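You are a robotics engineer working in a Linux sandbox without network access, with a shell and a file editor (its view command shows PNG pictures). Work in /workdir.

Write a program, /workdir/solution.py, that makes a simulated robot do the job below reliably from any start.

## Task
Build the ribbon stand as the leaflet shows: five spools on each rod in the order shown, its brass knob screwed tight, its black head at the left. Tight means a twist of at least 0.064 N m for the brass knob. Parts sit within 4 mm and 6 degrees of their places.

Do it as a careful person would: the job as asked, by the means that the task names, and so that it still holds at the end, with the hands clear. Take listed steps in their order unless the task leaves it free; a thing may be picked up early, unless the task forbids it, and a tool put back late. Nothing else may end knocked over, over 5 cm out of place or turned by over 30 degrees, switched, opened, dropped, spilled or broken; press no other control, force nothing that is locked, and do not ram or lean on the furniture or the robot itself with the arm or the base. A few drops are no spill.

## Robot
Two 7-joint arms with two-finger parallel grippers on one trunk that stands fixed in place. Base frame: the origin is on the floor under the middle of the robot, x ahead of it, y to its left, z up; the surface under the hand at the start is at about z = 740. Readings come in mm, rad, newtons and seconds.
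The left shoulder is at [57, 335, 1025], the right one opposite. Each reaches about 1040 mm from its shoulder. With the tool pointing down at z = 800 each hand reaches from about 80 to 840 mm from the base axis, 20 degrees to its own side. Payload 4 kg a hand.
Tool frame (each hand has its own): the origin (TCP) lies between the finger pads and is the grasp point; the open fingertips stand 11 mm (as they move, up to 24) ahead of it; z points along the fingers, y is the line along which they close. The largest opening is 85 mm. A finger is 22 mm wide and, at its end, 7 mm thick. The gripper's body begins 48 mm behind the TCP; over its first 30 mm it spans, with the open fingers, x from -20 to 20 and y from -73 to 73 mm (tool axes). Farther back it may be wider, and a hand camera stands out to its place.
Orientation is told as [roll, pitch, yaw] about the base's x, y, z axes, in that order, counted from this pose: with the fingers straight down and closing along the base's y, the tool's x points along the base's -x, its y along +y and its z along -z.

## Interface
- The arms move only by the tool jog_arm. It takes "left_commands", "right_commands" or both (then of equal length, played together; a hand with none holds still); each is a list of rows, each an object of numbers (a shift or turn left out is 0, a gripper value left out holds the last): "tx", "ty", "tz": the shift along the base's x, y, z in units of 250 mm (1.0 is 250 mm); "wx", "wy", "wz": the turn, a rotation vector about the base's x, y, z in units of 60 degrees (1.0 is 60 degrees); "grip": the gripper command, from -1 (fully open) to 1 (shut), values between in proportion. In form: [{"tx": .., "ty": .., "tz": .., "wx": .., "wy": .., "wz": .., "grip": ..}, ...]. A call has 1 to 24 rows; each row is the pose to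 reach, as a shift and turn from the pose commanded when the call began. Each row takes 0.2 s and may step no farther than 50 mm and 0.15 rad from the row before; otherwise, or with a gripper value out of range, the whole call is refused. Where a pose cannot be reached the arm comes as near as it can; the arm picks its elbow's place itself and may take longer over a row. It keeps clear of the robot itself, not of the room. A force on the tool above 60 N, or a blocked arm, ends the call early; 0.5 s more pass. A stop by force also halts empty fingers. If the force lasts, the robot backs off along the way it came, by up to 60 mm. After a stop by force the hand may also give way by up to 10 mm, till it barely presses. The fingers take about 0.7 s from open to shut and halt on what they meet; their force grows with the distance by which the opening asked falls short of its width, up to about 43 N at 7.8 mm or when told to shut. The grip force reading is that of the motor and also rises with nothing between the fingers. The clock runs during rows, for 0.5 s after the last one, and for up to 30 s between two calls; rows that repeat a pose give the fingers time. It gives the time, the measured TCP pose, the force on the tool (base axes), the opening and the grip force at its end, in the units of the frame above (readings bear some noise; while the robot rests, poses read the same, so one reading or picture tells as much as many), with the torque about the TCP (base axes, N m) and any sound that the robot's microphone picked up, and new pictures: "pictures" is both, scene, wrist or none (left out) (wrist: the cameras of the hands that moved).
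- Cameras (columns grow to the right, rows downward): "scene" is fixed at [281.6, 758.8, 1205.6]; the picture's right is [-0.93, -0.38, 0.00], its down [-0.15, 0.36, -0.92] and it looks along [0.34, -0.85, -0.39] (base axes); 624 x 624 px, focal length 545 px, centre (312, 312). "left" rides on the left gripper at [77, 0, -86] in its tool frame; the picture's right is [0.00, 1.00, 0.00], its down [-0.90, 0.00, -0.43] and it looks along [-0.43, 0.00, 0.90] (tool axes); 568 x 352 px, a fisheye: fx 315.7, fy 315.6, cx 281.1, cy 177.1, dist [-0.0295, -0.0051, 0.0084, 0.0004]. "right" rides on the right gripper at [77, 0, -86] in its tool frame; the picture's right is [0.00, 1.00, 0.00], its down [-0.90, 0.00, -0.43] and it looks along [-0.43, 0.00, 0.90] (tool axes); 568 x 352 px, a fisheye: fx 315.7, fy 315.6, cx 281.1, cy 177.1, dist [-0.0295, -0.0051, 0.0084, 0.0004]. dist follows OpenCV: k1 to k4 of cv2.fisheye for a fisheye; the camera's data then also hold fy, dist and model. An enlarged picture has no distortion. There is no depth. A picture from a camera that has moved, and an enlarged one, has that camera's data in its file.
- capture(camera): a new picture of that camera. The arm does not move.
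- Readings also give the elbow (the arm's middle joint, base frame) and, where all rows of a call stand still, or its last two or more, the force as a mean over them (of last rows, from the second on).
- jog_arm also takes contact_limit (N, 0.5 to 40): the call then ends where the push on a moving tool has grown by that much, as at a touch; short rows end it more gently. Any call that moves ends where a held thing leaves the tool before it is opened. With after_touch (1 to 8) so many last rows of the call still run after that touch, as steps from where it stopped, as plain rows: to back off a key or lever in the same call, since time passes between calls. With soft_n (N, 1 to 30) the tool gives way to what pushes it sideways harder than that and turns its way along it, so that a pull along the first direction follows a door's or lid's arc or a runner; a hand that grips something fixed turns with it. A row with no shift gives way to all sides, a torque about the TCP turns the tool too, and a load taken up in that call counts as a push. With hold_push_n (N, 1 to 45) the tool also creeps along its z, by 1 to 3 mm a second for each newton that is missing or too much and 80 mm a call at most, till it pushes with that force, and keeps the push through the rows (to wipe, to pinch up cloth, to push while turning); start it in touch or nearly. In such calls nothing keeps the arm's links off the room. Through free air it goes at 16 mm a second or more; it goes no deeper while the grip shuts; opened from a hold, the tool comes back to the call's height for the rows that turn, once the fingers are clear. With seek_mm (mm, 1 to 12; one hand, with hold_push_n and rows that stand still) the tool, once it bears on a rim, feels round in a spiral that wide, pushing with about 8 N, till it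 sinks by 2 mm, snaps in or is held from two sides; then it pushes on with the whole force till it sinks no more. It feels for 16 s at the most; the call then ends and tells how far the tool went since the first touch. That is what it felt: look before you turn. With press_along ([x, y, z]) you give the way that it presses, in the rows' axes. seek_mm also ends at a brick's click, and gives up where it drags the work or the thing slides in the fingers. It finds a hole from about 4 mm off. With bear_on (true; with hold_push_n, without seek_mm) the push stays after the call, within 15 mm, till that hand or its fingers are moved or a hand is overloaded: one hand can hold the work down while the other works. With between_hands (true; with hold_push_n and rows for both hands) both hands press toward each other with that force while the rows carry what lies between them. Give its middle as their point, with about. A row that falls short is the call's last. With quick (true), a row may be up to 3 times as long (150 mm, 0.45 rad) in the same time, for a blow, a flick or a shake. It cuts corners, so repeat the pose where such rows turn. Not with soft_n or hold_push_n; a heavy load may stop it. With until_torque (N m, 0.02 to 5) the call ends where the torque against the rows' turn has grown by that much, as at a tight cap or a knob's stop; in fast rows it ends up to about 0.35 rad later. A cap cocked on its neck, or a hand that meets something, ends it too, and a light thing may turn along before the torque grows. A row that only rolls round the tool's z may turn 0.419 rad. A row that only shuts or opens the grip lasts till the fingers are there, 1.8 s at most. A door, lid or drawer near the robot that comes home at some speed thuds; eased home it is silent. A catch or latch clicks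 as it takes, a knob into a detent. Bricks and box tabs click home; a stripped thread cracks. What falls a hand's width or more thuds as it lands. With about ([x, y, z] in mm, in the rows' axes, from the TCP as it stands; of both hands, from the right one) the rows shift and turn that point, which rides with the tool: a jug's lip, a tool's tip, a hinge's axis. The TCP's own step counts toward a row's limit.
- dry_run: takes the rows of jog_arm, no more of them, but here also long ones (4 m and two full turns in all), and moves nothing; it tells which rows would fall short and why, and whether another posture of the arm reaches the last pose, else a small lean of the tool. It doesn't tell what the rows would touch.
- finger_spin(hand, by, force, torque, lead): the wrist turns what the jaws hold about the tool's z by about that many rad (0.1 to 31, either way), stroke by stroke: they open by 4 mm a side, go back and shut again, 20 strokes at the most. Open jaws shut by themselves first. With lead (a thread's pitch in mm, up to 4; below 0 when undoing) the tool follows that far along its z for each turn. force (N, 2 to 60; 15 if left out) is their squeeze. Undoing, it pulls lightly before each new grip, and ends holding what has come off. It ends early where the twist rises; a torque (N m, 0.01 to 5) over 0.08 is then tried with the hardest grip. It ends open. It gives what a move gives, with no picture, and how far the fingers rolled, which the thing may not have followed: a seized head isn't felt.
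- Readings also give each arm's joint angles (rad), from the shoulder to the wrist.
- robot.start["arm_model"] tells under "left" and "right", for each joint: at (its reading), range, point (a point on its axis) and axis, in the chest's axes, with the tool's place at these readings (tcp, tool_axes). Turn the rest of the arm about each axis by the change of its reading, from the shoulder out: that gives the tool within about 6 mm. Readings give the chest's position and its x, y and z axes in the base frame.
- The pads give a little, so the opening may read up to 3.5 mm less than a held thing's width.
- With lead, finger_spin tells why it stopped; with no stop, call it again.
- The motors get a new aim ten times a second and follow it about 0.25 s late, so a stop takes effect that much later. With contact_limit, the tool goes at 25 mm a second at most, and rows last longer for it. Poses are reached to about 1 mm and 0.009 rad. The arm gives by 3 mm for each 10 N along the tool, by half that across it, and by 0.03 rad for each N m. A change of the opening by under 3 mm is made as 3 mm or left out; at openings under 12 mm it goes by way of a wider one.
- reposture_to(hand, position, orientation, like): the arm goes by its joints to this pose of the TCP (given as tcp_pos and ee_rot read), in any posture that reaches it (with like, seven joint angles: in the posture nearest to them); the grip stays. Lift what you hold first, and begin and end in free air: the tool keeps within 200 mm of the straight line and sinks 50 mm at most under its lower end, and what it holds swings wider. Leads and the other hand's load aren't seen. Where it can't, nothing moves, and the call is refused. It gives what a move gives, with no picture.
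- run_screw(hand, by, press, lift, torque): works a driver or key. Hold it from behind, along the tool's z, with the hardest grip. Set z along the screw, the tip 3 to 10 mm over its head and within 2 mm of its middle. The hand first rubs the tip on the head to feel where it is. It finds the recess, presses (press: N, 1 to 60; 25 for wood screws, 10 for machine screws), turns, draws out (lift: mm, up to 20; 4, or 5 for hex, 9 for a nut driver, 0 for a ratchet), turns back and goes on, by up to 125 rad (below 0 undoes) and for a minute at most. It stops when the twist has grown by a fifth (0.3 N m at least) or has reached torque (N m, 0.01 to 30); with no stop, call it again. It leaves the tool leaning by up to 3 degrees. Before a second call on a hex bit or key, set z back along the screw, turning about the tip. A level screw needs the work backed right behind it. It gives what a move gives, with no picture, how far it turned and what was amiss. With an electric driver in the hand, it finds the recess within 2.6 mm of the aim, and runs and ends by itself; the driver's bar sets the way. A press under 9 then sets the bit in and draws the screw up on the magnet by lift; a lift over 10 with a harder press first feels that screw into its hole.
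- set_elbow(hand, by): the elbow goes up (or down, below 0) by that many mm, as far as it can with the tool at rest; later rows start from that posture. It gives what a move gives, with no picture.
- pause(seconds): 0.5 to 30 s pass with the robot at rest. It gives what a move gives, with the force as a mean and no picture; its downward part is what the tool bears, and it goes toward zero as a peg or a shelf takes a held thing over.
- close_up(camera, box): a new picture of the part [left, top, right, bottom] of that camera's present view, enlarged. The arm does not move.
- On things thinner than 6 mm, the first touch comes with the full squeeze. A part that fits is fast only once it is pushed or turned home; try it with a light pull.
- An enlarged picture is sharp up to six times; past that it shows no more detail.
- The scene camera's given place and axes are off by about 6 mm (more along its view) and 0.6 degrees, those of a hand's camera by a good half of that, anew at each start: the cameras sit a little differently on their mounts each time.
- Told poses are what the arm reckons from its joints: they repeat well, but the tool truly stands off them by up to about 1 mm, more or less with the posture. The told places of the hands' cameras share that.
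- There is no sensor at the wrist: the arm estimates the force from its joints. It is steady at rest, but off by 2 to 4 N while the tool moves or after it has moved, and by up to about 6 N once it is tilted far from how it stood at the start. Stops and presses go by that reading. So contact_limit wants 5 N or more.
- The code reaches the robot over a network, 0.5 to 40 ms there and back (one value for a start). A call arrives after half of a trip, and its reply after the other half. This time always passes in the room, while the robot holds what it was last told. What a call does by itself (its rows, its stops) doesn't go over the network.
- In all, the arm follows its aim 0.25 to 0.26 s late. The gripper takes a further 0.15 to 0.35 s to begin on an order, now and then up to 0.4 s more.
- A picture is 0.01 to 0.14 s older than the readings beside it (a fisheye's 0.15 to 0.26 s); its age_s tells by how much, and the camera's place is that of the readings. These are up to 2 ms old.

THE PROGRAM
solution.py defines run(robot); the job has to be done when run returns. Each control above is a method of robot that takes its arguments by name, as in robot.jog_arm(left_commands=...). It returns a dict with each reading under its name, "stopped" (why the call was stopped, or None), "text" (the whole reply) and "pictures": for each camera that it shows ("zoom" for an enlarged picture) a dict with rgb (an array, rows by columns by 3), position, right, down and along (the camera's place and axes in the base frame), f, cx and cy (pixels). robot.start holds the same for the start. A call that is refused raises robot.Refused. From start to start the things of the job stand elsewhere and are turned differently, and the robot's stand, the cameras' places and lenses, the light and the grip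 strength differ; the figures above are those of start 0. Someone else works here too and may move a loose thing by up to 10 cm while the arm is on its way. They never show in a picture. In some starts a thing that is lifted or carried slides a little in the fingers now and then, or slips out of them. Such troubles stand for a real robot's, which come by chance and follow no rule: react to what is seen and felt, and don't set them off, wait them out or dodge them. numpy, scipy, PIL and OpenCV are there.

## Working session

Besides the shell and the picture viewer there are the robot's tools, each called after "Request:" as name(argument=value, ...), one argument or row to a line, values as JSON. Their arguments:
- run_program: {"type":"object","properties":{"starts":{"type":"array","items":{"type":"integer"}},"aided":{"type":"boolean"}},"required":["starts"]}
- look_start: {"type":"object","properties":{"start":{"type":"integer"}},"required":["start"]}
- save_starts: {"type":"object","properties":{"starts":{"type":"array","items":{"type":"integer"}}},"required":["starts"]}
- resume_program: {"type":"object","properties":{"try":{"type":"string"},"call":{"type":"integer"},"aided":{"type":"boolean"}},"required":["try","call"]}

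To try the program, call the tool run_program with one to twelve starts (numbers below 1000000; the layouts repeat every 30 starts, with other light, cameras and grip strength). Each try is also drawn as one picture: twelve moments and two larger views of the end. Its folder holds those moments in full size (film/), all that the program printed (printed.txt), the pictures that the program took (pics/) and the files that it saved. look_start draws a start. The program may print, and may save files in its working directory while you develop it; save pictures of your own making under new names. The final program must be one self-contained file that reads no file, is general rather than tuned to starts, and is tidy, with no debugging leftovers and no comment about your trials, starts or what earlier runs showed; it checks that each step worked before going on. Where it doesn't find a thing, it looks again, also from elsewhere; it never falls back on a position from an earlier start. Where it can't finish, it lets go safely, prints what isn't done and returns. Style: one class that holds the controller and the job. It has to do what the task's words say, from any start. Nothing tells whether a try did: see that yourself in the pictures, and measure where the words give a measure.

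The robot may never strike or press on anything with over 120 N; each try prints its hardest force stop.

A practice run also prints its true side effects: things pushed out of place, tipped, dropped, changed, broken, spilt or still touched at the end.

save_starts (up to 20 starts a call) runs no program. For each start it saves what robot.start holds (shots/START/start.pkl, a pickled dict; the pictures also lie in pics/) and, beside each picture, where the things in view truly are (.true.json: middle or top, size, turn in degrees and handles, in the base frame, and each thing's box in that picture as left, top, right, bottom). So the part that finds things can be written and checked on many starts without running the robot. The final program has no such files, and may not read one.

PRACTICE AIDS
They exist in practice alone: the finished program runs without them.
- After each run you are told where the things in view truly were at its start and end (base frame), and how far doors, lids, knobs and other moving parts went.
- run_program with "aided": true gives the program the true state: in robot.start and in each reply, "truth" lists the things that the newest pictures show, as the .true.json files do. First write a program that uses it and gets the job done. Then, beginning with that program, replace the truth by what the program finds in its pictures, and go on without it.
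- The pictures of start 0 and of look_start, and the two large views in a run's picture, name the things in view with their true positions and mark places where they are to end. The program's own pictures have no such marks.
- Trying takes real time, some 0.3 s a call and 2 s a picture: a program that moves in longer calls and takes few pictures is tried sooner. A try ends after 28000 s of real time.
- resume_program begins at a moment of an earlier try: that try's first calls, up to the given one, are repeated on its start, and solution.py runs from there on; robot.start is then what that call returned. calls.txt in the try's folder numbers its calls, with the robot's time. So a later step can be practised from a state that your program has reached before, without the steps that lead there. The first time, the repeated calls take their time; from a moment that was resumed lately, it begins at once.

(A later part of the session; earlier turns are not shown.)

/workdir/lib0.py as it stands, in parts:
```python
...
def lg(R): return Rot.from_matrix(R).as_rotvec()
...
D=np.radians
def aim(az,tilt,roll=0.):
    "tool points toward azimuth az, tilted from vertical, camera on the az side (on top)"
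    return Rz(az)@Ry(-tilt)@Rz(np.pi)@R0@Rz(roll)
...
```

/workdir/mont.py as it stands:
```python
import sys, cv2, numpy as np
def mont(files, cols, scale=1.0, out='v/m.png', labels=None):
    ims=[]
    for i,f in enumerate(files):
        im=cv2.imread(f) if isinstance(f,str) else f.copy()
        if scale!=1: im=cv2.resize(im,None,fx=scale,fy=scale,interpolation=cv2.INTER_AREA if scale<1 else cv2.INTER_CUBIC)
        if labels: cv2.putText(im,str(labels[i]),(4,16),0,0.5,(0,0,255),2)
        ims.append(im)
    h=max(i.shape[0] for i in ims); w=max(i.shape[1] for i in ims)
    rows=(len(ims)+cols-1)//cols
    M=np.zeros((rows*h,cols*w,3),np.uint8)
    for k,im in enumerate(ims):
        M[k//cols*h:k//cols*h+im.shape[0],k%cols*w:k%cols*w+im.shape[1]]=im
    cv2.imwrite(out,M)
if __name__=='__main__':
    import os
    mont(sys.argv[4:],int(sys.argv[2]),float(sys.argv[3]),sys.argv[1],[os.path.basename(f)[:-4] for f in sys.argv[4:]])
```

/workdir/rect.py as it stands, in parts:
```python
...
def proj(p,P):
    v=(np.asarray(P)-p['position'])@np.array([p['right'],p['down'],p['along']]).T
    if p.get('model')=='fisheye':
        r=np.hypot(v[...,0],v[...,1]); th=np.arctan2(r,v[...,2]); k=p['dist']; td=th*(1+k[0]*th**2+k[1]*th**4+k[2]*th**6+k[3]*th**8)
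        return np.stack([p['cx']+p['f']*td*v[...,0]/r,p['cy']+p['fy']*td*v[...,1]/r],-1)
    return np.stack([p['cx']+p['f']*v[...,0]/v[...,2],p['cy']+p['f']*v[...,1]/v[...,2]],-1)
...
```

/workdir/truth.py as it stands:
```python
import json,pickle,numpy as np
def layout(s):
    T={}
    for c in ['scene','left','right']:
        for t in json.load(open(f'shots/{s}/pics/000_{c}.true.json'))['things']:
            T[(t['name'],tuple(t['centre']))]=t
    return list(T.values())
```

```bash
cd /workdir; grep -h -E "^T0|^real" runs/01[7-9]*/printed.txt runs/02*/printed.txt; cut -c1-260 runs/017*/printed.txt runs/020*/printed.txt
```

```text
T0 1798160121.2288086
real 14.837430477142334
T0 1798160219.7836094
real 14.50302505493164
T0 1798160168.7423916
real 20.16013479232788
T0 1798160123.1637924
real 13.949230194091797
T0 1798160168.699427
real 20.234387397766113
T0 1798160120.3242552
real 14.286831855773926
T0 1798160168.8276277
real 20.15370464324951
T0 1798160219.5264337
real 12.964234590530396
T0 1798160219.9279654
real 14.113682270050049
T0 1798160220.780052
real 13.779757022857666
T0 1798160121.5459518
real 14.48732876777649
T0 1798160166.905577
real 17.234309673309326
T0 1798160121.2288086
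 left t 3.4 p [560.3, 220.4, 1040.3] err [0.3 0.4 0.3] [ 0.003  0.002 -0.002] q [-0.323, 0.602, -0.812, 1.241, 0.267, 1.4, 1.157] el [280.0, 412.1, 1373.9] F [-0.7, 0.9, 0.7] T [-0.16, -0.06, 0.09] w 85.1 0.1
 right t 3.4 p [559.9, -220.2, 1039.8] err [-0.1 -0.2 -0.2] [ 0.    -0.002 -0.003] q [-0.07, 0.499, -0.307, 1.258, -0.026, 1.368, 1.374] el [259.0, -350.1, 1395.0] F [0.2, -0.7, -1.8] T [0.09, 0.02, -0.12] w 85.1 0.1
 left t 6.7 p [650.1, 220.0, 1040.1] err [0.1 0.  0.1] [-0.002  0.     0.001] q [0.04, 0.438, -0.297, 1.431, 0.314, 0.887, -0.435] el [237.1, 329.0, 1407.1] F [-1.7, 1.7, 0.1] T [-0.45, -0.02, -0.03] w 85.1 0.0
 right t 6.7 p [649.7, -220.0, 1039.9] err [-0.3  0.  -0.1] [ 0.002 -0.002  0.   ] q [0.325, 0.414, 0.141, 1.449, 0.038, 0.853, -0.227] el [223.1, -280.9, 1409.9] F [0.2, -1.2, -1.7] T [0.23, 0.02, 0.09] w 85.1 0.0
 left t 8.6 p [420.1, 220.2, 1039.6] err [ 0.1  0.2 -0.4] [-0.002 -0.002  0.001] q [0.063, -0.08, -0.347, 2.051, 0.208, 0.771, -0.534] el [25.1, 338.1, 1444.0] F [0.7, 1.0, -0.2] T [-0.12, 0.17, 0.12] w 85.1 0.0
 right t 8.6 p [419.4, -219.9, 1039.9] err [-0.6  0.1 -0.1] [ 0.002 -0.004  0.002] q [0.518, -0.087, 0.068, 2.065, 0.271, 0.782, -0.602] el [31.0, -353.2, 1443.9] F [-0.2, 0.6, 1.2] T [0.05, 0.16, 0.02] w 85.1 0.0
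real 14.837430477142334
T0 1798160219.7836094
 left t 3.4 p [560.1, 219.7, 1039.9] err [ 0.1 -0.3 -0.1] [0.001 0.    0.003] q [-0.161, 0.522, -0.473, 1.253, 0.063, 1.37, 1.306] el [264.1, 368.8, 1391.0] F [0.6, 0.9, -1.3] T [-0.23, 0.15, -0.02] w 85.1 0.1
 right t 3.4 p [560.4, -219.7, 1040.0] err [0.4 0.3 0. ] [-0.002  0.    -0.002] q [0.068, 0.482, -0.073, 1.26, -0.14, 1.379, 1.463] el [253.9, -322.2, 1398.0] F [1.7, 0.8, -0.5] T [-0.18, 0.27, -0.09] w 85.1 0.1
 left t 6.7 p [650.0, 219.9, 1039.7] err [ 0.  -0.1 -0.3] [-0.002  0.     0.003] q [0.236, 0.419, 0.003, 1.44, 0.126, 0.862, -0.297] el [226.9, 294.9, 1409.0] F [0.1, 0.0, -0.6] T [-0.01, 0.15, 0.01] w 85.1 0.1
 right t 6.7 p [650.0, -219.6, 1040.0] err [0.  0.4 0. ] [0.003 0.    0.002] q [0.478, 0.426, 0.375, 1.452, -0.112, 0.86, -0.112] el [218.9, -254.0, 1406.9] F [-0.9, 0.5, 0.1] T [-0.04, -0.47, -0.13] w 85.1 0.0
 left t 8.7 p [419.8, 219.6, 1040.2] err [-0.2 -0.4  0.2] [ 0.    -0.002  0.002] q [0.375, -0.082, -0.063, 2.056, 0.251, 0.782, -0.585] el [29.1, 347.9, 1444.0] F [0.8, 0.2, -0.2] T [0.1, 0.27, 0.01] w 85.1 0.1
 right t 8.7 p [419.4, -219.5, 1040.1] err [-0.6  0.5  0.1] [ 0.    -0.002  0.004] q [0.766, -0.096, 0.293, 2.066, 0.311, 0.794, -0.644] el [35.9, -361.0, 1444.1] F [2.0, -2.3, 0.6] T [0.41, 0.32, -0.01] w 85.1 0.1
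real 14.50302505493164
T0 1798160168.7423916
 left t 3.4 p [559.7, 220.2, 1040.0] err [-0.3  0.2  0. ] [-0.003  0.004  0.002] q [-0.113, 0.511, -0.38, 1.251, 0.009, 1.374, 1.347] el [262.0, 359.0, 1393.0] F [-2.2, 1.3, -0.9] T [-0.17, -0.31, 0.05] w 85.3 0.1
 right t 3.4 p [560.3, -219.6, 1040.3] err [0.3 0.4 0.3] [-0.001 -0.     0.002] q [-0.164, 0.525, -0.48, 1.25, 0.066, 1.374, 1.307] el [265.1, -370.1, 1390.1] F [-0.7, 1.3, -0.1] T [-0.51, 0.08, 0.02] w 85.3 0.0
 left t 6.7 p [649.8, 220.0, 1039.6] err [-0.2  0.  -0.4] [-0.     0.001  0.002] q [0.286, 0.417, 0.08, 1.442, 0.079, 0.86, -0.26] el [225.0, 287.1, 1409.0] F [-1.1, -0.7, -1.1] T [0.02, -0.14, 0.0] w 85.3 0.1
 right t 6.7 p [650.1, -219.2, 1040.1] err [0.1 0.8 0.1] [ 0.003 -0.002 -0.   ] q [0.23, 0.417, -0.002, 1.442, 0.127, 0.86, -0.297] el [227.1, -296.1, 1408.9] F [1.0, -0.2, 0.8] T [-0.28, 0.08, -0.01] w 85.3 0.0
 left t 8.7 p [419.6, 220.0, 1040.1] err [-0.4  0.   0.1] [ 0.    -0.002  0.002] q [0.456, -0.084, 0.01, 2.059, 0.262, 0.784, -0.595] el [31.1, 349.9, 1444.1] F [1.2, -0.6, -1.6] T [0.05, 0.0, 0.05] w 85.3 0.1
 right t 8.7 p [418.9, -219.7, 1039.7] err [-1.1  0.3 -0.3] [ 0.002 -0.004  0.   ] q [0.368, -0.086, -0.068, 2.061, 0.248, 0.777, -0.579] el [28.0, -347.9, 1443.9] F [-0.9, -0.3, 0.4] T [-0.16, -0.04, -0.06] w 85.3 0.0
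real 20.16013479232788
T0 1798160123.1637924
 left t 3.4 p [560.1, 220.6, 1040.2] err [0.1 0.6 0.2] [-0.001  0.001  0.002] q [-0.229, 0.548, -0.599, 1.248, 0.131, 1.377, 1.255] el [269.1, 384.9, 1386.3] F [1.2, 0.7, -0.3] T [-0.06, 0.22, -0.08] w 85.2 0.0
 right t 3.4 p [560.0, -219.9, 1040.1] err [0.  0.1 0.1] [0.003 0.002 0.004] q [-0.148, 0.518, -0.443, 1.251, 0.042, 1.372, 1.326] el [263.2, -366.1, 1391.0] F [0.3, -0.9, -1.2] T [-0.03, -0.01, -0.02] w 85.2 0.0
 left t 6.7 p [649.4, 219.6, 1040.3] err [-0.6 -0.4  0.3] [-0.005 -0.004 -0.004] q [0.161, 0.419, -0.103, 1.443, 0.185, 0.86, -0.335] el [229.1, 308.0, 1409.9] F [-1.0, 0.8, -1.8] T [-0.22, -0.12, -0.07] w 85.2 0.1
 right t 6.7 p [650.4, -219.4, 1040.3] err [0.4 0.6 0.3] [0.002 0.001 0.002] q [0.25, 0.417, 0.028, 1.438, 0.106, 0.864, -0.276] el [227.2, -293.1, 1409.0] F [0.8, 0.1, -1.2] T [-0.05, 0.23, -0.04] w 85.2 0.1
 left t 8.6 p [419.6, 220.5, 1040.3] err [-0.4  0.5  0.3] [-0.     0.     0.004] q [0.267, -0.08, -0.161, 2.053, 0.234, 0.784, -0.565] el [27.9, 344.0, 1444.1] F [0.4, 1.8, -1.1] T [-0.42, 0.1, -0.12] w 85.2 0.1
 right t 8.6 p [419.7, -219.9, 1040.1] err [-0.3  0.1  0.1] [0.002 0.    0.004] q [0.398, -0.084, -0.038, 2.058, 0.248, 0.782, -0.576] el [29.0, -349.1, 1444.0] F [0.9, 0.7, -1.5] T [-0.23, 0.1, -0.06] w 85.2 0.2
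real 13.949230194091797
T0 1798160168.699427
 left t 3.4 p [560.1, 219.1, 1039.8] err [ 0.1 -0.9 -0.2] [0.005 0.003 0.   ] q [0.401, 0.539, 0.154, 1.168, 0.094, 1.492, -1.85] el [262.1, 250.0, 1386.0] F [0.0, -0.7, 0.2] T [-0.11, 0.07, -0.02] w 85.1 0.0
 right t 3.4 p [560.0, -219.7, 1040.6] err [0.  0.3 0.6] [ 0.002 -0.005 -0.002] q [-0.051, 0.492, -0.271, 1.262, -0.045, 1.365, 1.391] el [257.1, -346.1, 1396.0] F [0.3, -0.5, -1.1] T [0.09, 0.09, -0.05] w 85.1 0.0
 left t 6.7 p [649.8, 219.7, 1039.9] err [-0.2 -0.3 -0.1] [ 0.003 -0.004 -0.   ] q [0.105, 0.428, -0.197, 1.438, 0.258, 0.871, -0.393] el [233.0, 316.8, 1408.0] F [-1.1, -0.1, -0.9] T [-0.16, -0.24, -0.01] w 85.1 0.1
 right t 6.7 p [649.9, -219.4, 1040.1] err [-0.1  0.6  0.1] [ 0.     0.001 -0.   ] q [0.349, 0.417, 0.175, 1.442, 0.021, 0.86, -0.215] el [223.0, -275.8, 1408.8] F [0.0, -0.7, 1.0] T [0.05, 0.08, -0.06] w 85.1 0.1
 left t 8.8 p [420.0, 220.4, 1040.1] err [0.  0.4 0.1] [-0.004 -0.002 -0.   ] q [0.173, -0.082, -0.244, 2.054, 0.22, 0.775, -0.548] el [26.2, 342.1, 1444.0] F [-0.4, 0.1, -0.6] T [-0.09, -0.16, -0.06] w 85.1 0.1
 right t 8.8 p [419.9, -220.5, 1040.0] err [-0.1 -0.5  0. ] [ 0.     0.001 -0.   ] q [0.552, -0.086, 0.101, 2.059, 0.274, 0.791, -0.606] el [33.1, -352.9, 1444.2] F [0.2, -0.2, 2.1] T [0.07, 0.22, 0.01] w 85.1 0.1
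real 20.234387397766113
T0 1798160120.3242552
 left t 3.4 p [559.9, 220.0, 1039.6] err [-0.1  0.  -0.4] [ 0.003 -0.002  0.001] q [-0.379, 0.641, -0.946, 1.244, 0.356, 1.412, 1.089] el [287.1, 428.9, 1365.1] F [-1.6, 0.7, 1.7] T [-0.35, -0.16, -0.02] w 85.2 0.0
 right t 3.4 p [559.7, -220.5, 1040.0] err [-0.3 -0.5  0. ] [ 0.001 -0.002 -0.001] q [-0.007, 0.487, -0.195, 1.262, -0.084, 1.37, 1.421] el [256.1, -337.1, 1397.0] F [-0.4, 0.1, -0.2] T [-0.14, -0.02, -0.13] w 85.2 0.2
 left t 6.7 p [649.7, 220.4, 1040.0] err [-0.3  0.4  0. ] [-0.002  0.001 -0.002] q [-0.04, 0.454, -0.421, 1.429, 0.391, 0.901, -0.485] el [241.9, 342.9, 1404.0] F [-3.0, 2.3, 1.3] T [-0.38, -0.29, -0.05] w 85.2 0.1
 right t 6.7 p [650.1, -219.6, 1040.4] err [0.1 0.4 0.4] [ 0.002 -0.002  0.001] q [0.389, 0.417, 0.237, 1.449, -0.023, 0.855, -0.18] el [221.1, -270.0, 1409.1] F [-0.7, -1.7, -0.2] T [0.27, -0.16, 0.22] w 85.2 0.1
 left t 8.7 p [419.5, 219.9, 1040.1] err [-0.5 -0.1  0.1] [-0.002  0.    -0.004] q [-0.075, -0.082, -0.468, 2.046, 0.182, 0.771, -0.501] el [22.0, 332.9, 1444.0] F [-1.1, 0.7, 0.1] T [-0.23, -0.04, 0.0] w 85.2 0.1
 right t 8.7 p [419.7, -219.9, 1039.9] err [-0.3  0.1 -0.1] [ 0.004 -0.004  0.003] q [0.618, -0.091, 0.162, 2.066, 0.284, 0.784, -0.614] el [33.0, -356.2, 1444.1] F [-0.7, 0.4, -1.0] T [-0.12, -0.14, 0.06] w 85.2 0.0
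real 14.286831855773926
T0 1798160168.8276277
 left t 3.4 p [560.3, 219.8, 1040.3] err [ 0.3 -0.2  0.3] [-0.002  0.002  0.   ] q [0.686, 0.588, 0.705, 1.185, -0.197, 1.501, -1.623] el [248.0, 184.9, 1372.0] F [1.2, 0.7, -0.9] T [-0.1, 0.18, 0.07] w 85.1 0.0
 right t 3.4 p [560.4, -220.4, 1040.6] err [ 0.4 -0.4  0.6] [-0.002 -0.     0.002] q [-0.045, 0.496, -0.265, 1.253, -0.045, 1.374, 1.395] el [258.0, -345.1, 1396.1] F [0.2, -1.1, 0.0] T [0.15, 0.04, 0.15] w 85.1 0.0
 left t 6.7 p [649.7, 220.2, 1040.4] err [-0.3  0.2  0.4] [-0.     0.005  0.002] q [0.438, 0.424, 0.314, 1.443, -0.068, 0.867, -0.148] el [220.9, 260.9, 1408.0] F [-1.8, 0.6, 0.6] T [-0.07, -0.13, 0.08] w 85.1 0.0
 right t 6.7 p [650.3, -219.2, 1040.3] err [0.3 0.8 0.3] [ 0.002 -0.002  0.002] q [0.349, 0.415, 0.178, 1.445, 0.016, 0.857, -0.208] el [223.0, -277.0, 1409.1] F [-0.7, -1.7, -1.1] T [0.25, -0.07, 0.22] w 85.1 0.0
 left t 8.6 p [419.8, 220.0, 1040.3] err [-0.2  0.   0.3] [-0.002  0.003  0.003] q [0.702, -0.091, 0.237, 2.061, 0.293, 0.798, -0.63] el [35.0, 358.1, 1444.0] F [-1.4, -1.0, -0.1] T [0.26, -0.22, 0.14] w 85.1 0.0
 right t 8.6 p [419.8, -220.1, 1039.7] err [-0.2 -0.1 -0.3] [ 0.002 -0.002  0.004] q [0.553, -0.089, 0.103, 2.065, 0.274, 0.782, -0.602] el [31.9, -354.0, 1444.0] F [1.8, -1.0, -1.1] T [0.17, 0.24, 0.18] w 85.1 0.1
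real 20.15370464324951
T0 1798160219.5264337
 left t 3.4 p [560.7, 220.2, 1040.1] err [0.7 0.2 0.1] [-0.001  0.004 -0.002] q [-0.354, 0.625, -0.881, 1.237, 0.309, 1.41, 1.126] el [285.0, 421.1, 1369.0] F [-0.3, 3.0, -0.7] T [-0.33, 0.0, -0.08] w 85.1 0.1
 right t 3.4 p [560.4, -220.0, 1040.3] err [0.4 0.  0.3] [-0.005  0.003  0.   ] q [-0.017, 0.494, -0.222, 1.251, -0.063, 1.379, 1.405] el [257.9, -338.9, 1396.1] F [-0.7, 0.4, -1.6] T [-0.11, -0.17, -0.04] w 85.1 0.1
 left t 6.7 p [650.5, 219.9, 1040.3] err [ 0.5 -0.1  0.3] [-0.002  0.003 -0.   ] q [-0.003, 0.449, -0.365, 1.424, 0.356, 0.901, -0.463] el [241.0, 336.2, 1404.9] F [-0.6, 1.3, -2.1] T [-0.17, -0.2, -0.07] w 85.1 0.1
 right t 6.7 p [650.3, -219.7, 1040.3] err [0.3 0.3 0.3] [ 0.002 -0.001  0.001] q [0.374, 0.417, 0.215, 1.445, -0.009, 0.857, -0.192] el [222.0, -273.0, 1409.0] F [-2.1, 0.3, 0.0] T [-0.06, -0.31, 0.24] w 85.1 0.1
 left t 8.6 p [420.0, 220.3, 1040.1] err [0.  0.3 0.1] [ 0.    -0.004  0.001] q [-0.009, -0.082, -0.41, 2.049, 0.197, 0.77, -0.522] el [23.0, 336.0, 1443.9] F [0.2, 1.9, -2.9] T [-0.15, -0.18, -0.12] w 85.1 0.0
 right t 8.6 p [419.8, -220.2, 1039.8] err [-0.2 -0.2 -0.2] [ 0.002 -0.004  0.002] q [0.592, -0.089, 0.138, 2.065, 0.281, 0.784, -0.611] el [31.9, -354.9, 1444.0] F [-0.4, 1.7, 0.3] T [-0.17, 0.16, -0.08] w 85.1 0.1
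real 12.964234590530396
T0 1798160219.9279654
 left t 3.4 p [559.6, 220.2, 1039.6] err [-0.4  0.2 -0.4] [0.002 0.    0.003] q [-0.063, 0.497, -0.293, 1.26, -0.031, 1.368, 1.379] el [258.0, 347.8, 1396.1] F [-1.6, 1.8, 0.0] T [-0.36, -0.21, -0.1] w 85.3 0.1
 right t 3.4 p [560.4, -220.6, 1040.3] err [ 0.4 -0.6  0.3] [ 0.003  0.004 -0.001] q [0.084, 0.482, -0.04, 1.26, -0.161, 1.386, 1.48] el [253.9, -319.0, 1398.0] F [1.1, 1.1, -0.9] T [-0.23, 0.14, -0.07] w 85.3 0.0
 left t 6.7 p [650.0, 220.3, 1040.2] err [0.  0.3 0.2] [-0.002 -0.004  0.003] q [0.333, 0.414, 0.154, 1.449, 0.033, 0.852, -0.225] el [221.9, 280.1, 1410.0] F [-0.9, -0.6, -1.3] T [0.08, -0.15, -0.13] w 85.3 0.1
 right t 6.7 p [650.0, -220.4, 1039.9] err [ 0.  -0.4 -0.1] [ 0.004 -0.002  0.   ] q [0.499, 0.426, 0.408, 1.456, -0.131, 0.857, -0.098] el [218.0, -251.0, 1406.8] F [-0.3, -0.8, -1.1] T [0.05, -0.21, -0.17] w 85.3 0.1
 left t 8.6 p [419.4, 219.7, 1039.8] err [-0.6 -0.3 -0.2] [-0.002 -0.002  0.001] q [0.529, -0.087, 0.079, 2.063, 0.272, 0.785, -0.607] el [31.1, 352.9, 1443.8] F [-1.0, -0.3, -0.1] T [0.3, -0.28, -0.01] w 85.3 0.0
 right t 8.6 p [419.9, -220.6, 1039.6] err [-0.1 -0.6 -0.4] [-0.     0.     0.001] q [0.803, -0.098, 0.33, 2.068, 0.316, 0.794, -0.648] el [36.9, -362.0, 1443.9] F [0.5, -1.4, -0.3] T [0.05, -0.1, 0.06] w 85.3 0.0
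real 14.113682270050049
T0 1798160220.780052
 left t 3.3 p [560.3, 219.5, 1040.3] err [ 0.3 -0.5  0.3] [ 0.002  0.002 -0.004] q [-0.218, 0.546, -0.588, 1.244, 0.129, 1.381, 1.26] el [269.0, 383.1, 1385.9] F [-2.0, 1.2, 0.7] T [-0.3, -0.14, -0.1] w 85.3 0.1
 right t 3.3 p [560.3, -220.0, 1040.1] err [0.3 0.  0.1] [-0.002 -0.002 -0.004] q [-0.094, 0.504, -0.351, 1.257, -0.003, 1.368, 1.356] el [259.8, -355.0, 1394.0] F [-1.7, -0.4, 0.4] T [0.01, -0.23, -0.3] w 85.3 0.0
 left t 6.7 p [650.0, 220.0, 1040.7] err [0.  0.  0.7] [-0.002  0.     0.002] q [0.171, 0.421, -0.093, 1.435, 0.185, 0.869, -0.339] el [230.0, 305.9, 1409.0] F [-2.6, -0.5, 1.3] T [-0.1, 0.08, -0.13] w 85.3 0.0
 right t 6.7 p [649.7, -219.2, 1040.2] err [-0.3  0.8  0.2] [-0.001 -0.004 -0.001] q [0.305, 0.414, 0.108, 1.449, 0.066, 0.853, -0.25] el [224.1, -284.0, 1410.0] F [-1.3, -2.1, 1.2] T [0.36, -0.36, 0.11] w 85.3 0.2
 left t 8.6 p [419.6, 220.3, 1040.2] err [-0.4  0.3  0.2] [-0.002 -0.002 -0.001] q [0.274, -0.082, -0.152, 2.056, 0.234, 0.778, -0.564] el [27.1, 345.0, 1444.1] F [0.5, 1.3, 1.5] T [-0.16, 0.41, -0.21] w 85.3 0.0
 right t 8.6 p [419.4, -219.8, 1040.3] err [-0.6  0.2  0.3] [-0.002 -0.005  0.001] q [0.487, -0.087, 0.035, 2.063, 0.274, 0.782, -0.606] el [30.1, -352.1, 1443.9] F [-0.4, -2.2, 1.7] T [0.39, 0.05, 0.06] w 85.3 0.1
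real 13.779757022857666
T0 1798160121.5459518
 left t 3.3 p [560.2, 219.9, 1040.0] err [ 0.2 -0.1  0. ] [ 0.002 -0.002  0.001] q [-0.161, 0.524, -0.475, 1.251, 0.063, 1.37, 1.307] el [264.1, 368.9, 1391.0] F [1.7, -1.0, -1.4] T [-0.04, 0.27, -0.02] w 85.1 0.1
 right t 3.3 p [560.0, -220.6, 1039.7] err [ 0.  -0.6 -0.3] [-0.001  0.002 -0.001] q [-0.072, 0.499, -0.305, 1.257, -0.028, 1.372, 1.377] el [259.1, -349.9, 1395.1] F [-0.5, 1.6, 0.8] T [-0.29, -0.06, -0.08] w 85.1 0.0
 left t 6.7 p [650.0, 219.3, 1039.9] err [ 0.  -0.7 -0.1] [ 0.     0.002 -0.002] q [0.234, 0.419, 0.002, 1.436, 0.126, 0.866, -0.293] el [228.1, 296.0, 1409.1] F [0.6, 0.5, -0.9] T [-0.2, 0.05, -0.13] w 85.1 0.1
 right t 6.7 p [649.9, -220.0, 1039.9] err [-0.1  0.  -0.1] [ 0.    -0.002  0.003] q [0.328, 0.415, 0.143, 1.445, 0.04, 0.857, -0.227] el [222.9, -279.9, 1409.1] F [-1.8, 0.0, -1.3] T [-0.14, -0.5, 0.0] w 85.1 0.0
 left t 8.6 p [419.6, 219.8, 1039.9] err [-0.4 -0.2 -0.1] [ 0.     0.    -0.002] q [0.374, -0.082, -0.065, 2.056, 0.25, 0.784, -0.578] el [29.9, 347.9, 1444.1] F [0.5, -0.6, 1.2] T [0.02, 0.11, 0.0] w 85.1 0.0
 right t 8.6 p [419.9, -220.5, 1040.1] err [-0.1 -0.5  0.1] [-0.001 -0.004  0.003] q [0.522, -0.087, 0.073, 2.063, 0.274, 0.784, -0.604] el [31.1, -352.8, 1443.9] F [0.3, 1.0, -1.7] T [-0.14, -0.15, 0.03] w 85.1 0.1
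real 14.48732876777649
T0 1798160166.905577
 left t 3.4 p [559.8, 219.7, 1040.2] err [-0.2 -0.3  0.2] [ 0.002 -0.004 -0.001] q [0.656, 0.572, 0.634, 1.192, -0.152, 1.487, -1.658] el [246.9, 194.0, 1377.1] F [1.1, 0.1, -0.3] T [0.11, 0.29, 0.05] w 85.1 0.2
 right t 3.4 p [559.8, -220.4, 1039.9] err [-0.2 -0.4 -0.1] [ 0.003  0.004 -0.002] q [0.145, 0.478, 0.065, 1.265, -0.211, 1.391, 1.52] el [252.9, -307.1, 1397.8] F [-0.8, -1.1, 0.4] T [0.28, -0.15, 0.14] w 85.1 0.0
 left t 6.7 p [649.7, 220.6, 1040.4] err [-0.3  0.6  0.4] [ 0.    -0.001  0.   ] q [0.379, 0.417, 0.222, 1.447, -0.009, 0.859, -0.19] el [221.0, 271.9, 1409.1] F [1.8, -1.7, 0.0] T [0.39, 0.41, 0.05] w 85.1 0.1
 right t 6.7 p [650.2, -220.0, 1040.3] err [0.2 0.  0.3] [ 0.002 -0.004 -0.001] q [0.581, 0.44, 0.536, 1.457, -0.213, 0.867, -0.035] el [215.8, -235.0, 1404.0] F [-1.5, -1.5, -1.2] T [0.15, -0.59, 0.02] w 85.1 0.1
 left t 8.7 p [419.8, 219.9, 1040.4] err [-0.2 -0.1  0.4] [-0.    -0.002 -0.001] q [0.604, -0.089, 0.147, 2.063, 0.284, 0.789, -0.618] el [33.1, 355.0, 1444.1] F [2.9, -2.6, 1.3] T [0.57, 0.56, 0.0] w 85.1 0.0
 right t 8.7 p [419.6, -219.6, 1040.3] err [-0.4  0.4  0.3] [-0.002  0.     0.003] q [0.955, -0.108, 0.461, 2.07, 0.347, 0.806, -0.681] el [40.0, -368.0, 1443.1] F [-0.8, -0.8, 0.6] T [0.13, -0.45, 0.3] w 85.1 0.1
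real 17.234309673309326grep: runs/02*/printed.txt: No such file or directory
cut: 'runs/020*/printed.txt': No such file or directory
```

```bash
cd /workdir
python3 - <<'E'
import pickle
from mont import mont
d=pickle.load(open('runs/017_start13/survey.pkl','rb'))
mont([v[1]['rgb'][...,::-1] for v in d['V']],2,1.0)
E
```

```text
(no output)
```

View /workdir/v/m.png

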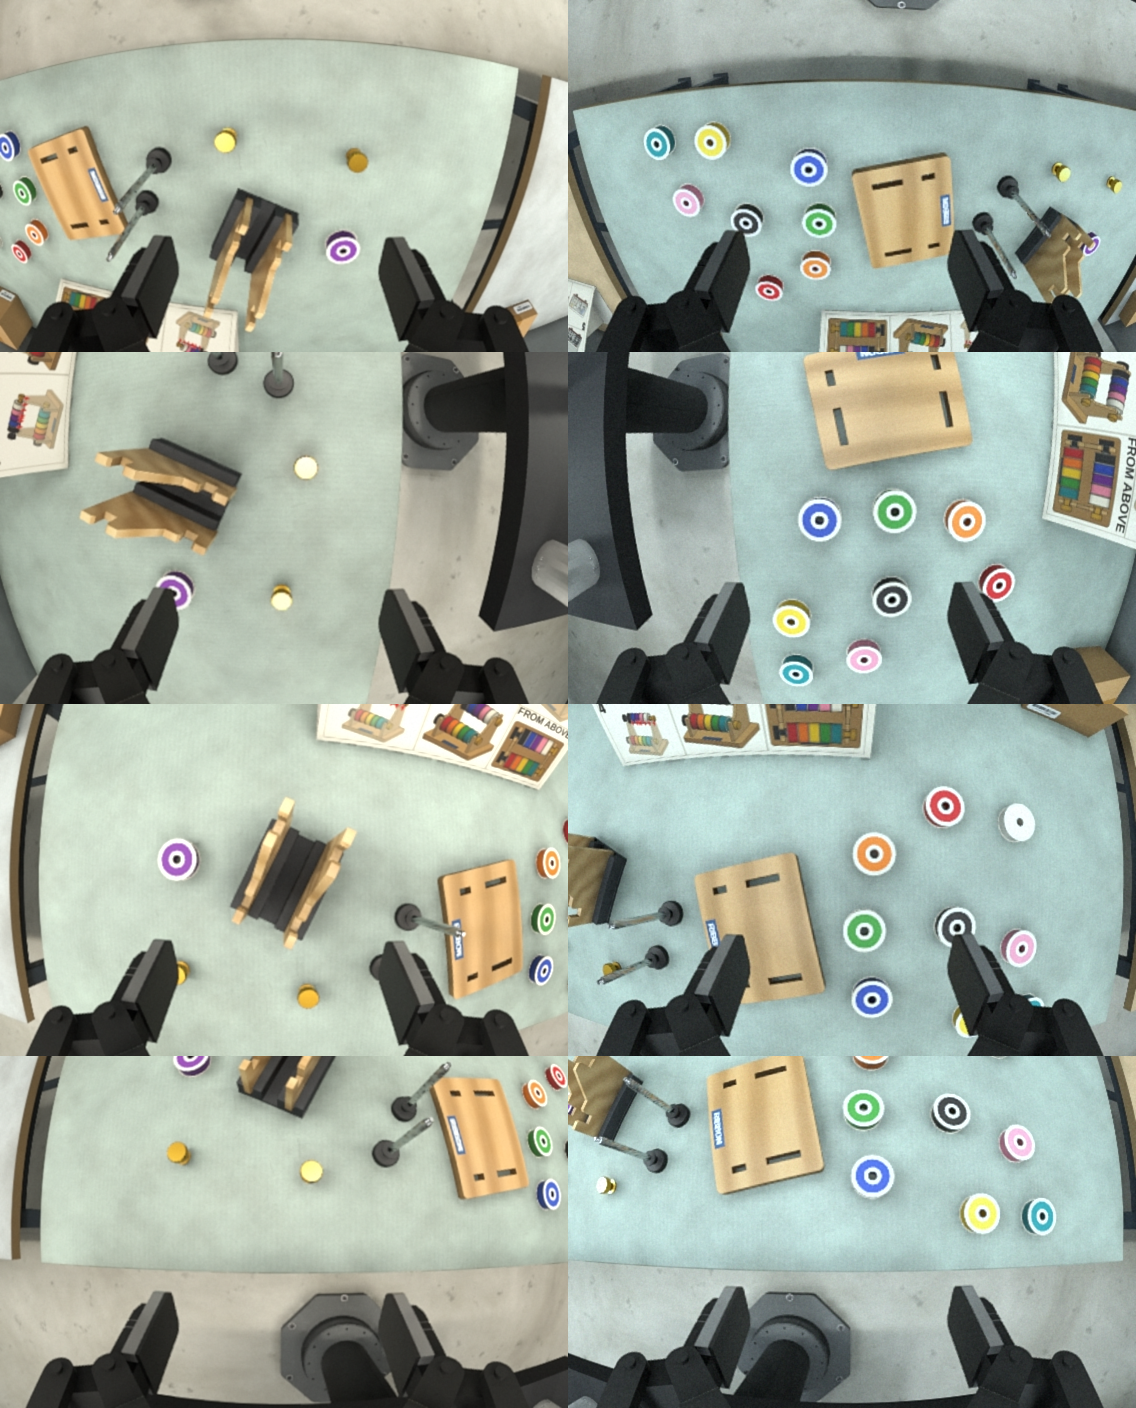

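```bash
mkdir -p /workdir/src && cd /workdir && python3 - <<'E'
import pickle, numpy as np, cv2
from rect import proj, rect
from truth import layout
from mont import mont
# colour statistics, normalised by the mat
import collections
C=collections.defaultdict(list)
for s in [0,1,2,3,4,5,6,8,9,10,13,14]:
    d=pickle.load(open(f'runs/017_start{s}/survey.pkl','rb'))
    for h,p,(tp,tR) in d['V']:
        X,Y=np.meshgrid(np.arange(380,800,10.),np.arange(-550,500,10.)); P=np.stack([X,Y,740+0*X],-1).reshape(-1,3)
        u=proj(p,P); ok=(u[:,0]>0)&(u[:,0]<567)&(u[:,1]>0)&(u[:,1]<225)
        px=p['rgb'][u[ok,1].astype(int),u[ok,0].astype(int)].astype(float); mat=np.median(px,0)
        C['mat'].append(mat)
        def smp(P):
            u=proj(p,P)
            if not((u[:,0]>0)&(u[:,0]<567)&(u[:,1]>0)&(u[:,1]<225)).all(): return None
            return np.median(p['rgb'][u[:,1].astype(int),u[:,0].astype(int)].astype(float),0)/mat
        a=np.linspace(0,6.28,24)[:,None]; ring=np.c_[np.cos(a),np.sin(a),0*a]
        for t in layout(s):
            c=np.array(t['centre']); n=t['name']
            L=[]
            if 'ribbon' in n: L=[(n.split()[0],c+[0,0,11]+16*ring),('rim',c+[0,0,11]+24*ring),('hole',c+[0,0,11]+2*ring)]
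            elif 'knob' in n: L=[('knob',c+[0,0,14]+6*ring)]
            elif 'base' in n: L=[('wood',c+[0,0,9]+30*ring)]
            elif 'rod' in n: L=[('head',c+[0,0,-62]+14*ring)]
            for k,P in L:
                v=smp(P)
                if v is not None: C[k].append(v)
np.set_printoptions(precision=2,suppress=True,linewidth=200)
for k,v in C.items():
    v=np.array(v); print('%-7s'%k,len(v),'p3',np.percentile(v,3,0),'med',np.median(v,0),'p97',np.percentile(v,97,0))
E
```

```text
mat     96 p3 [102.7 108.7  99.7] med [180.5 192.  186. ] p97 [221.   223.15 214.15]
head    117 p3 [0.31 0.31 0.32] med [0.47 0.44 0.46] p97 [0.61 0.61 0.62]
green   55 p3 [0.48 0.88 0.48] med [0.56 0.95 0.55] p97 [1.02 1.18 1.01]
rim     355 p3 [0.57 0.61 0.53] med [1.19 1.1  1.13] p97 [1.44 1.32 1.35]
hole    413 p3 [0.15 0.13 0.12] med [0.56 0.51 0.52] p97 [1.42 1.29 1.35]
black   46 p3 [0.36 0.34 0.36] med [0.43 0.4  0.42] p97 [1.06 1.02 1.05]
blue    53 p3 [0.39 0.49 0.99] med [0.48 0.58 1.12] p97 [1.07 1.06 1.27]
knob    46 p3 [0.9  0.66 0.24] med [1.27 1.17 0.78] p97 [1.44 1.35 1.32]
yellow  36 p3 [1.19 1.07 0.47] med [1.32 1.18 0.6 ] p97 [1.43 1.26 1.04]
teal    26 p3 [0.35 0.83 0.91] med [0.41 0.88 0.96] p97 [0.96 1.11 1.15]
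pink    26 p3 [1.15 0.93 1.11] med [1.31 0.98 1.15] p97 [1.43 1.09 1.26]
red     38 p3 [1.06 0.34 0.37] med [1.22 0.44 0.47] p97 [1.35 0.96 1.01]
orange  48 p3 [1.12 0.72 0.37] med [1.34 0.87 0.57] p97 [1.44 1.15 1.07]
wood    45 p3 [1.14 0.9  0.65] med [1.23 0.98 0.74] p97 [1.3  1.03 0.83]
purple  28 p3 [0.75 0.4  0.91] med [0.83 0.48 1.03] p97 [1.19 1.04 1.25]
white   23 p3 [1.15 1.17 1.21] med [1.33 1.28 1.35] p97 [1.51 1.44 1.5 ]
```

```bash
cd /workdir && python3 - <<'E'
import pickle, numpy as np
from scipy.spatial.transform import Rotation as Rot
np.set_printoptions(precision=4,suppress=True,linewidth=200)
for s in [0,13]:
    d=pickle.load(open(f'runs/017_start{s}/survey.pkl','rb'))
    for h,p,(tp,tR) in d['V']:
        A=np.array([p['right'],p['down'],p['along']])@tR
        print(h[0],np.round(tR.T@(p['position']-tp),2),A[0],A[2],p['f'],p['cx'],p['cy'],p['age_s'])
E
```

```text
l [ 77.1  -0.4 -85.6] [0.0009 1.     0.0001] [-0.4308  0.0003  0.9025] 315.7 281.1 177.1 0.212
r [ 77.3    0.23 -85.5 ] [-0.0002  1.      0.0004] [-0.4308 -0.0005  0.9025] 315.7 281.1 177.1 0.174
l [ 76.89   0.46 -85.6 ] [0.0002 1.     0.0005] [-0.4301 -0.0003  0.9028] 315.7 281.1 177.1 0.2
r [ 76.78   0.14 -85.64] [0.0001 1.     0.0007] [-0.4315 -0.0006  0.9022] 315.7 281.1 177.1 0.162
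l [ 76.05   0.42 -85.81] [0.0014 1.     0.0005] [-0.4297  0.0001  0.903 ] 315.7 281.1 177.1 0.201
r [ 76.35  -0.09 -85.93] [ 0.0007  1.     -0.    ] [-0.43    0.0003  0.9028] 315.7 281.1 177.1 0.163
l [ 75.95   0.42 -85.78] [0.0002 1.     0.0007] [-0.4298 -0.0004  0.9029] 315.7 281.1 177.1 0.204
r [ 76.53  -0.02 -85.55] [ 0.0007  1.     -0.0007] [-0.4305  0.0009  0.9026] 315.7 281.1 177.1 0.166
l [ 77.1   0.4 -85.7] [-0.0003  1.     -0.0011] [-0.4293  0.0009  0.9032] 315.7 281.1 177.1 0.256
r [ 76.63   0.02 -85.55] [0.0004 1.     0.001 ] [-0.4284 -0.0007  0.9037] 315.7 281.1 177.1 0.201
l [ 76.39   0.02 -85.75] [ 0.0001  1.     -0.002 ] [-0.4299  0.0019  0.9028] 315.7 281.1 177.1 0.235
r [ 76.95  -0.34 -86.03] [-0.0013  1.     -0.0004] [-0.43   -0.0002  0.9028] 315.7 281.1 177.1 0.213
l [ 76.7   -0.52 -85.69] [-0.0008  1.     -0.0007] [-0.4314  0.0003  0.9022] 315.7 281.1 177.1 0.26
r [ 76.42  -0.32 -85.67] [0.0001 1.     0.    ] [-0.4312 -0.      0.9023] 315.7 281.1 177.1 0.205
l [ 76.77  -0.38 -85.92] [-0.0013  1.     -0.0002] [-0.4316 -0.0004  0.9021] 315.7 281.1 177.1 0.254
r [ 76.54  -0.05 -85.91] [-0.0008  1.     -0.0005] [-0.4301  0.0001  0.9028] 315.7 281.1 177.1 0.199
```

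```bash
cd /workdir && python3 - <<'E'
import pickle, numpy as np
exec(open('lib0.py').read())
np.set_printoptions(precision=2,suppress=True,linewidth=200)
E1=[];E2=[];E3=[]
for s in [0,1,2,3,4,5,6,8,9,10,13,14]:
    d=pickle.load(open(f'runs/017_start{s}/survey.pkl','rb'))
    for i,(h,p,(tp,tR)) in enumerate(d['V']):
        if i<4: continue
        c=np.array([650 if i<6 else 420,220 if h=='left' else -220,1040.]); R=aim(0,D(25))
        A=np.array([p['right'],p['down'],p['along']])
        M=np.array([[0,1,0],[-.9027,0,-.4303],[-.4303,0,.9027]])
        Rc=A.T@M; pc=p['position']-Rc@[76.6,0,-85.7]
        E1.append(np.r_[tp-c,1000*lg(tR@R.T)]); E2.append(np.r_[pc-c,1000*lg(Rc@R.T)])
E1=np.array(E1);E2=np.array(E2)
print(E1.mean(0),E1.std(0)); print(E2.mean(0),E2.std(0)); print((E1-E2).mean(0),(E1-E2).std(0))
E
```

```text
[-0.18  0.1   0.08  0.04 -0.98  0.93] [0.3  0.37 0.25 1.84 2.2  1.92]
[-0.1  -0.06  0.14 -0.05 -0.93  1.02] [0.38 0.42 0.27 2.2  2.27 1.91]
[-0.08  0.15 -0.06  0.09 -0.05 -0.09] [0.33 0.26 0.14 1.1  0.87 1.24]
```

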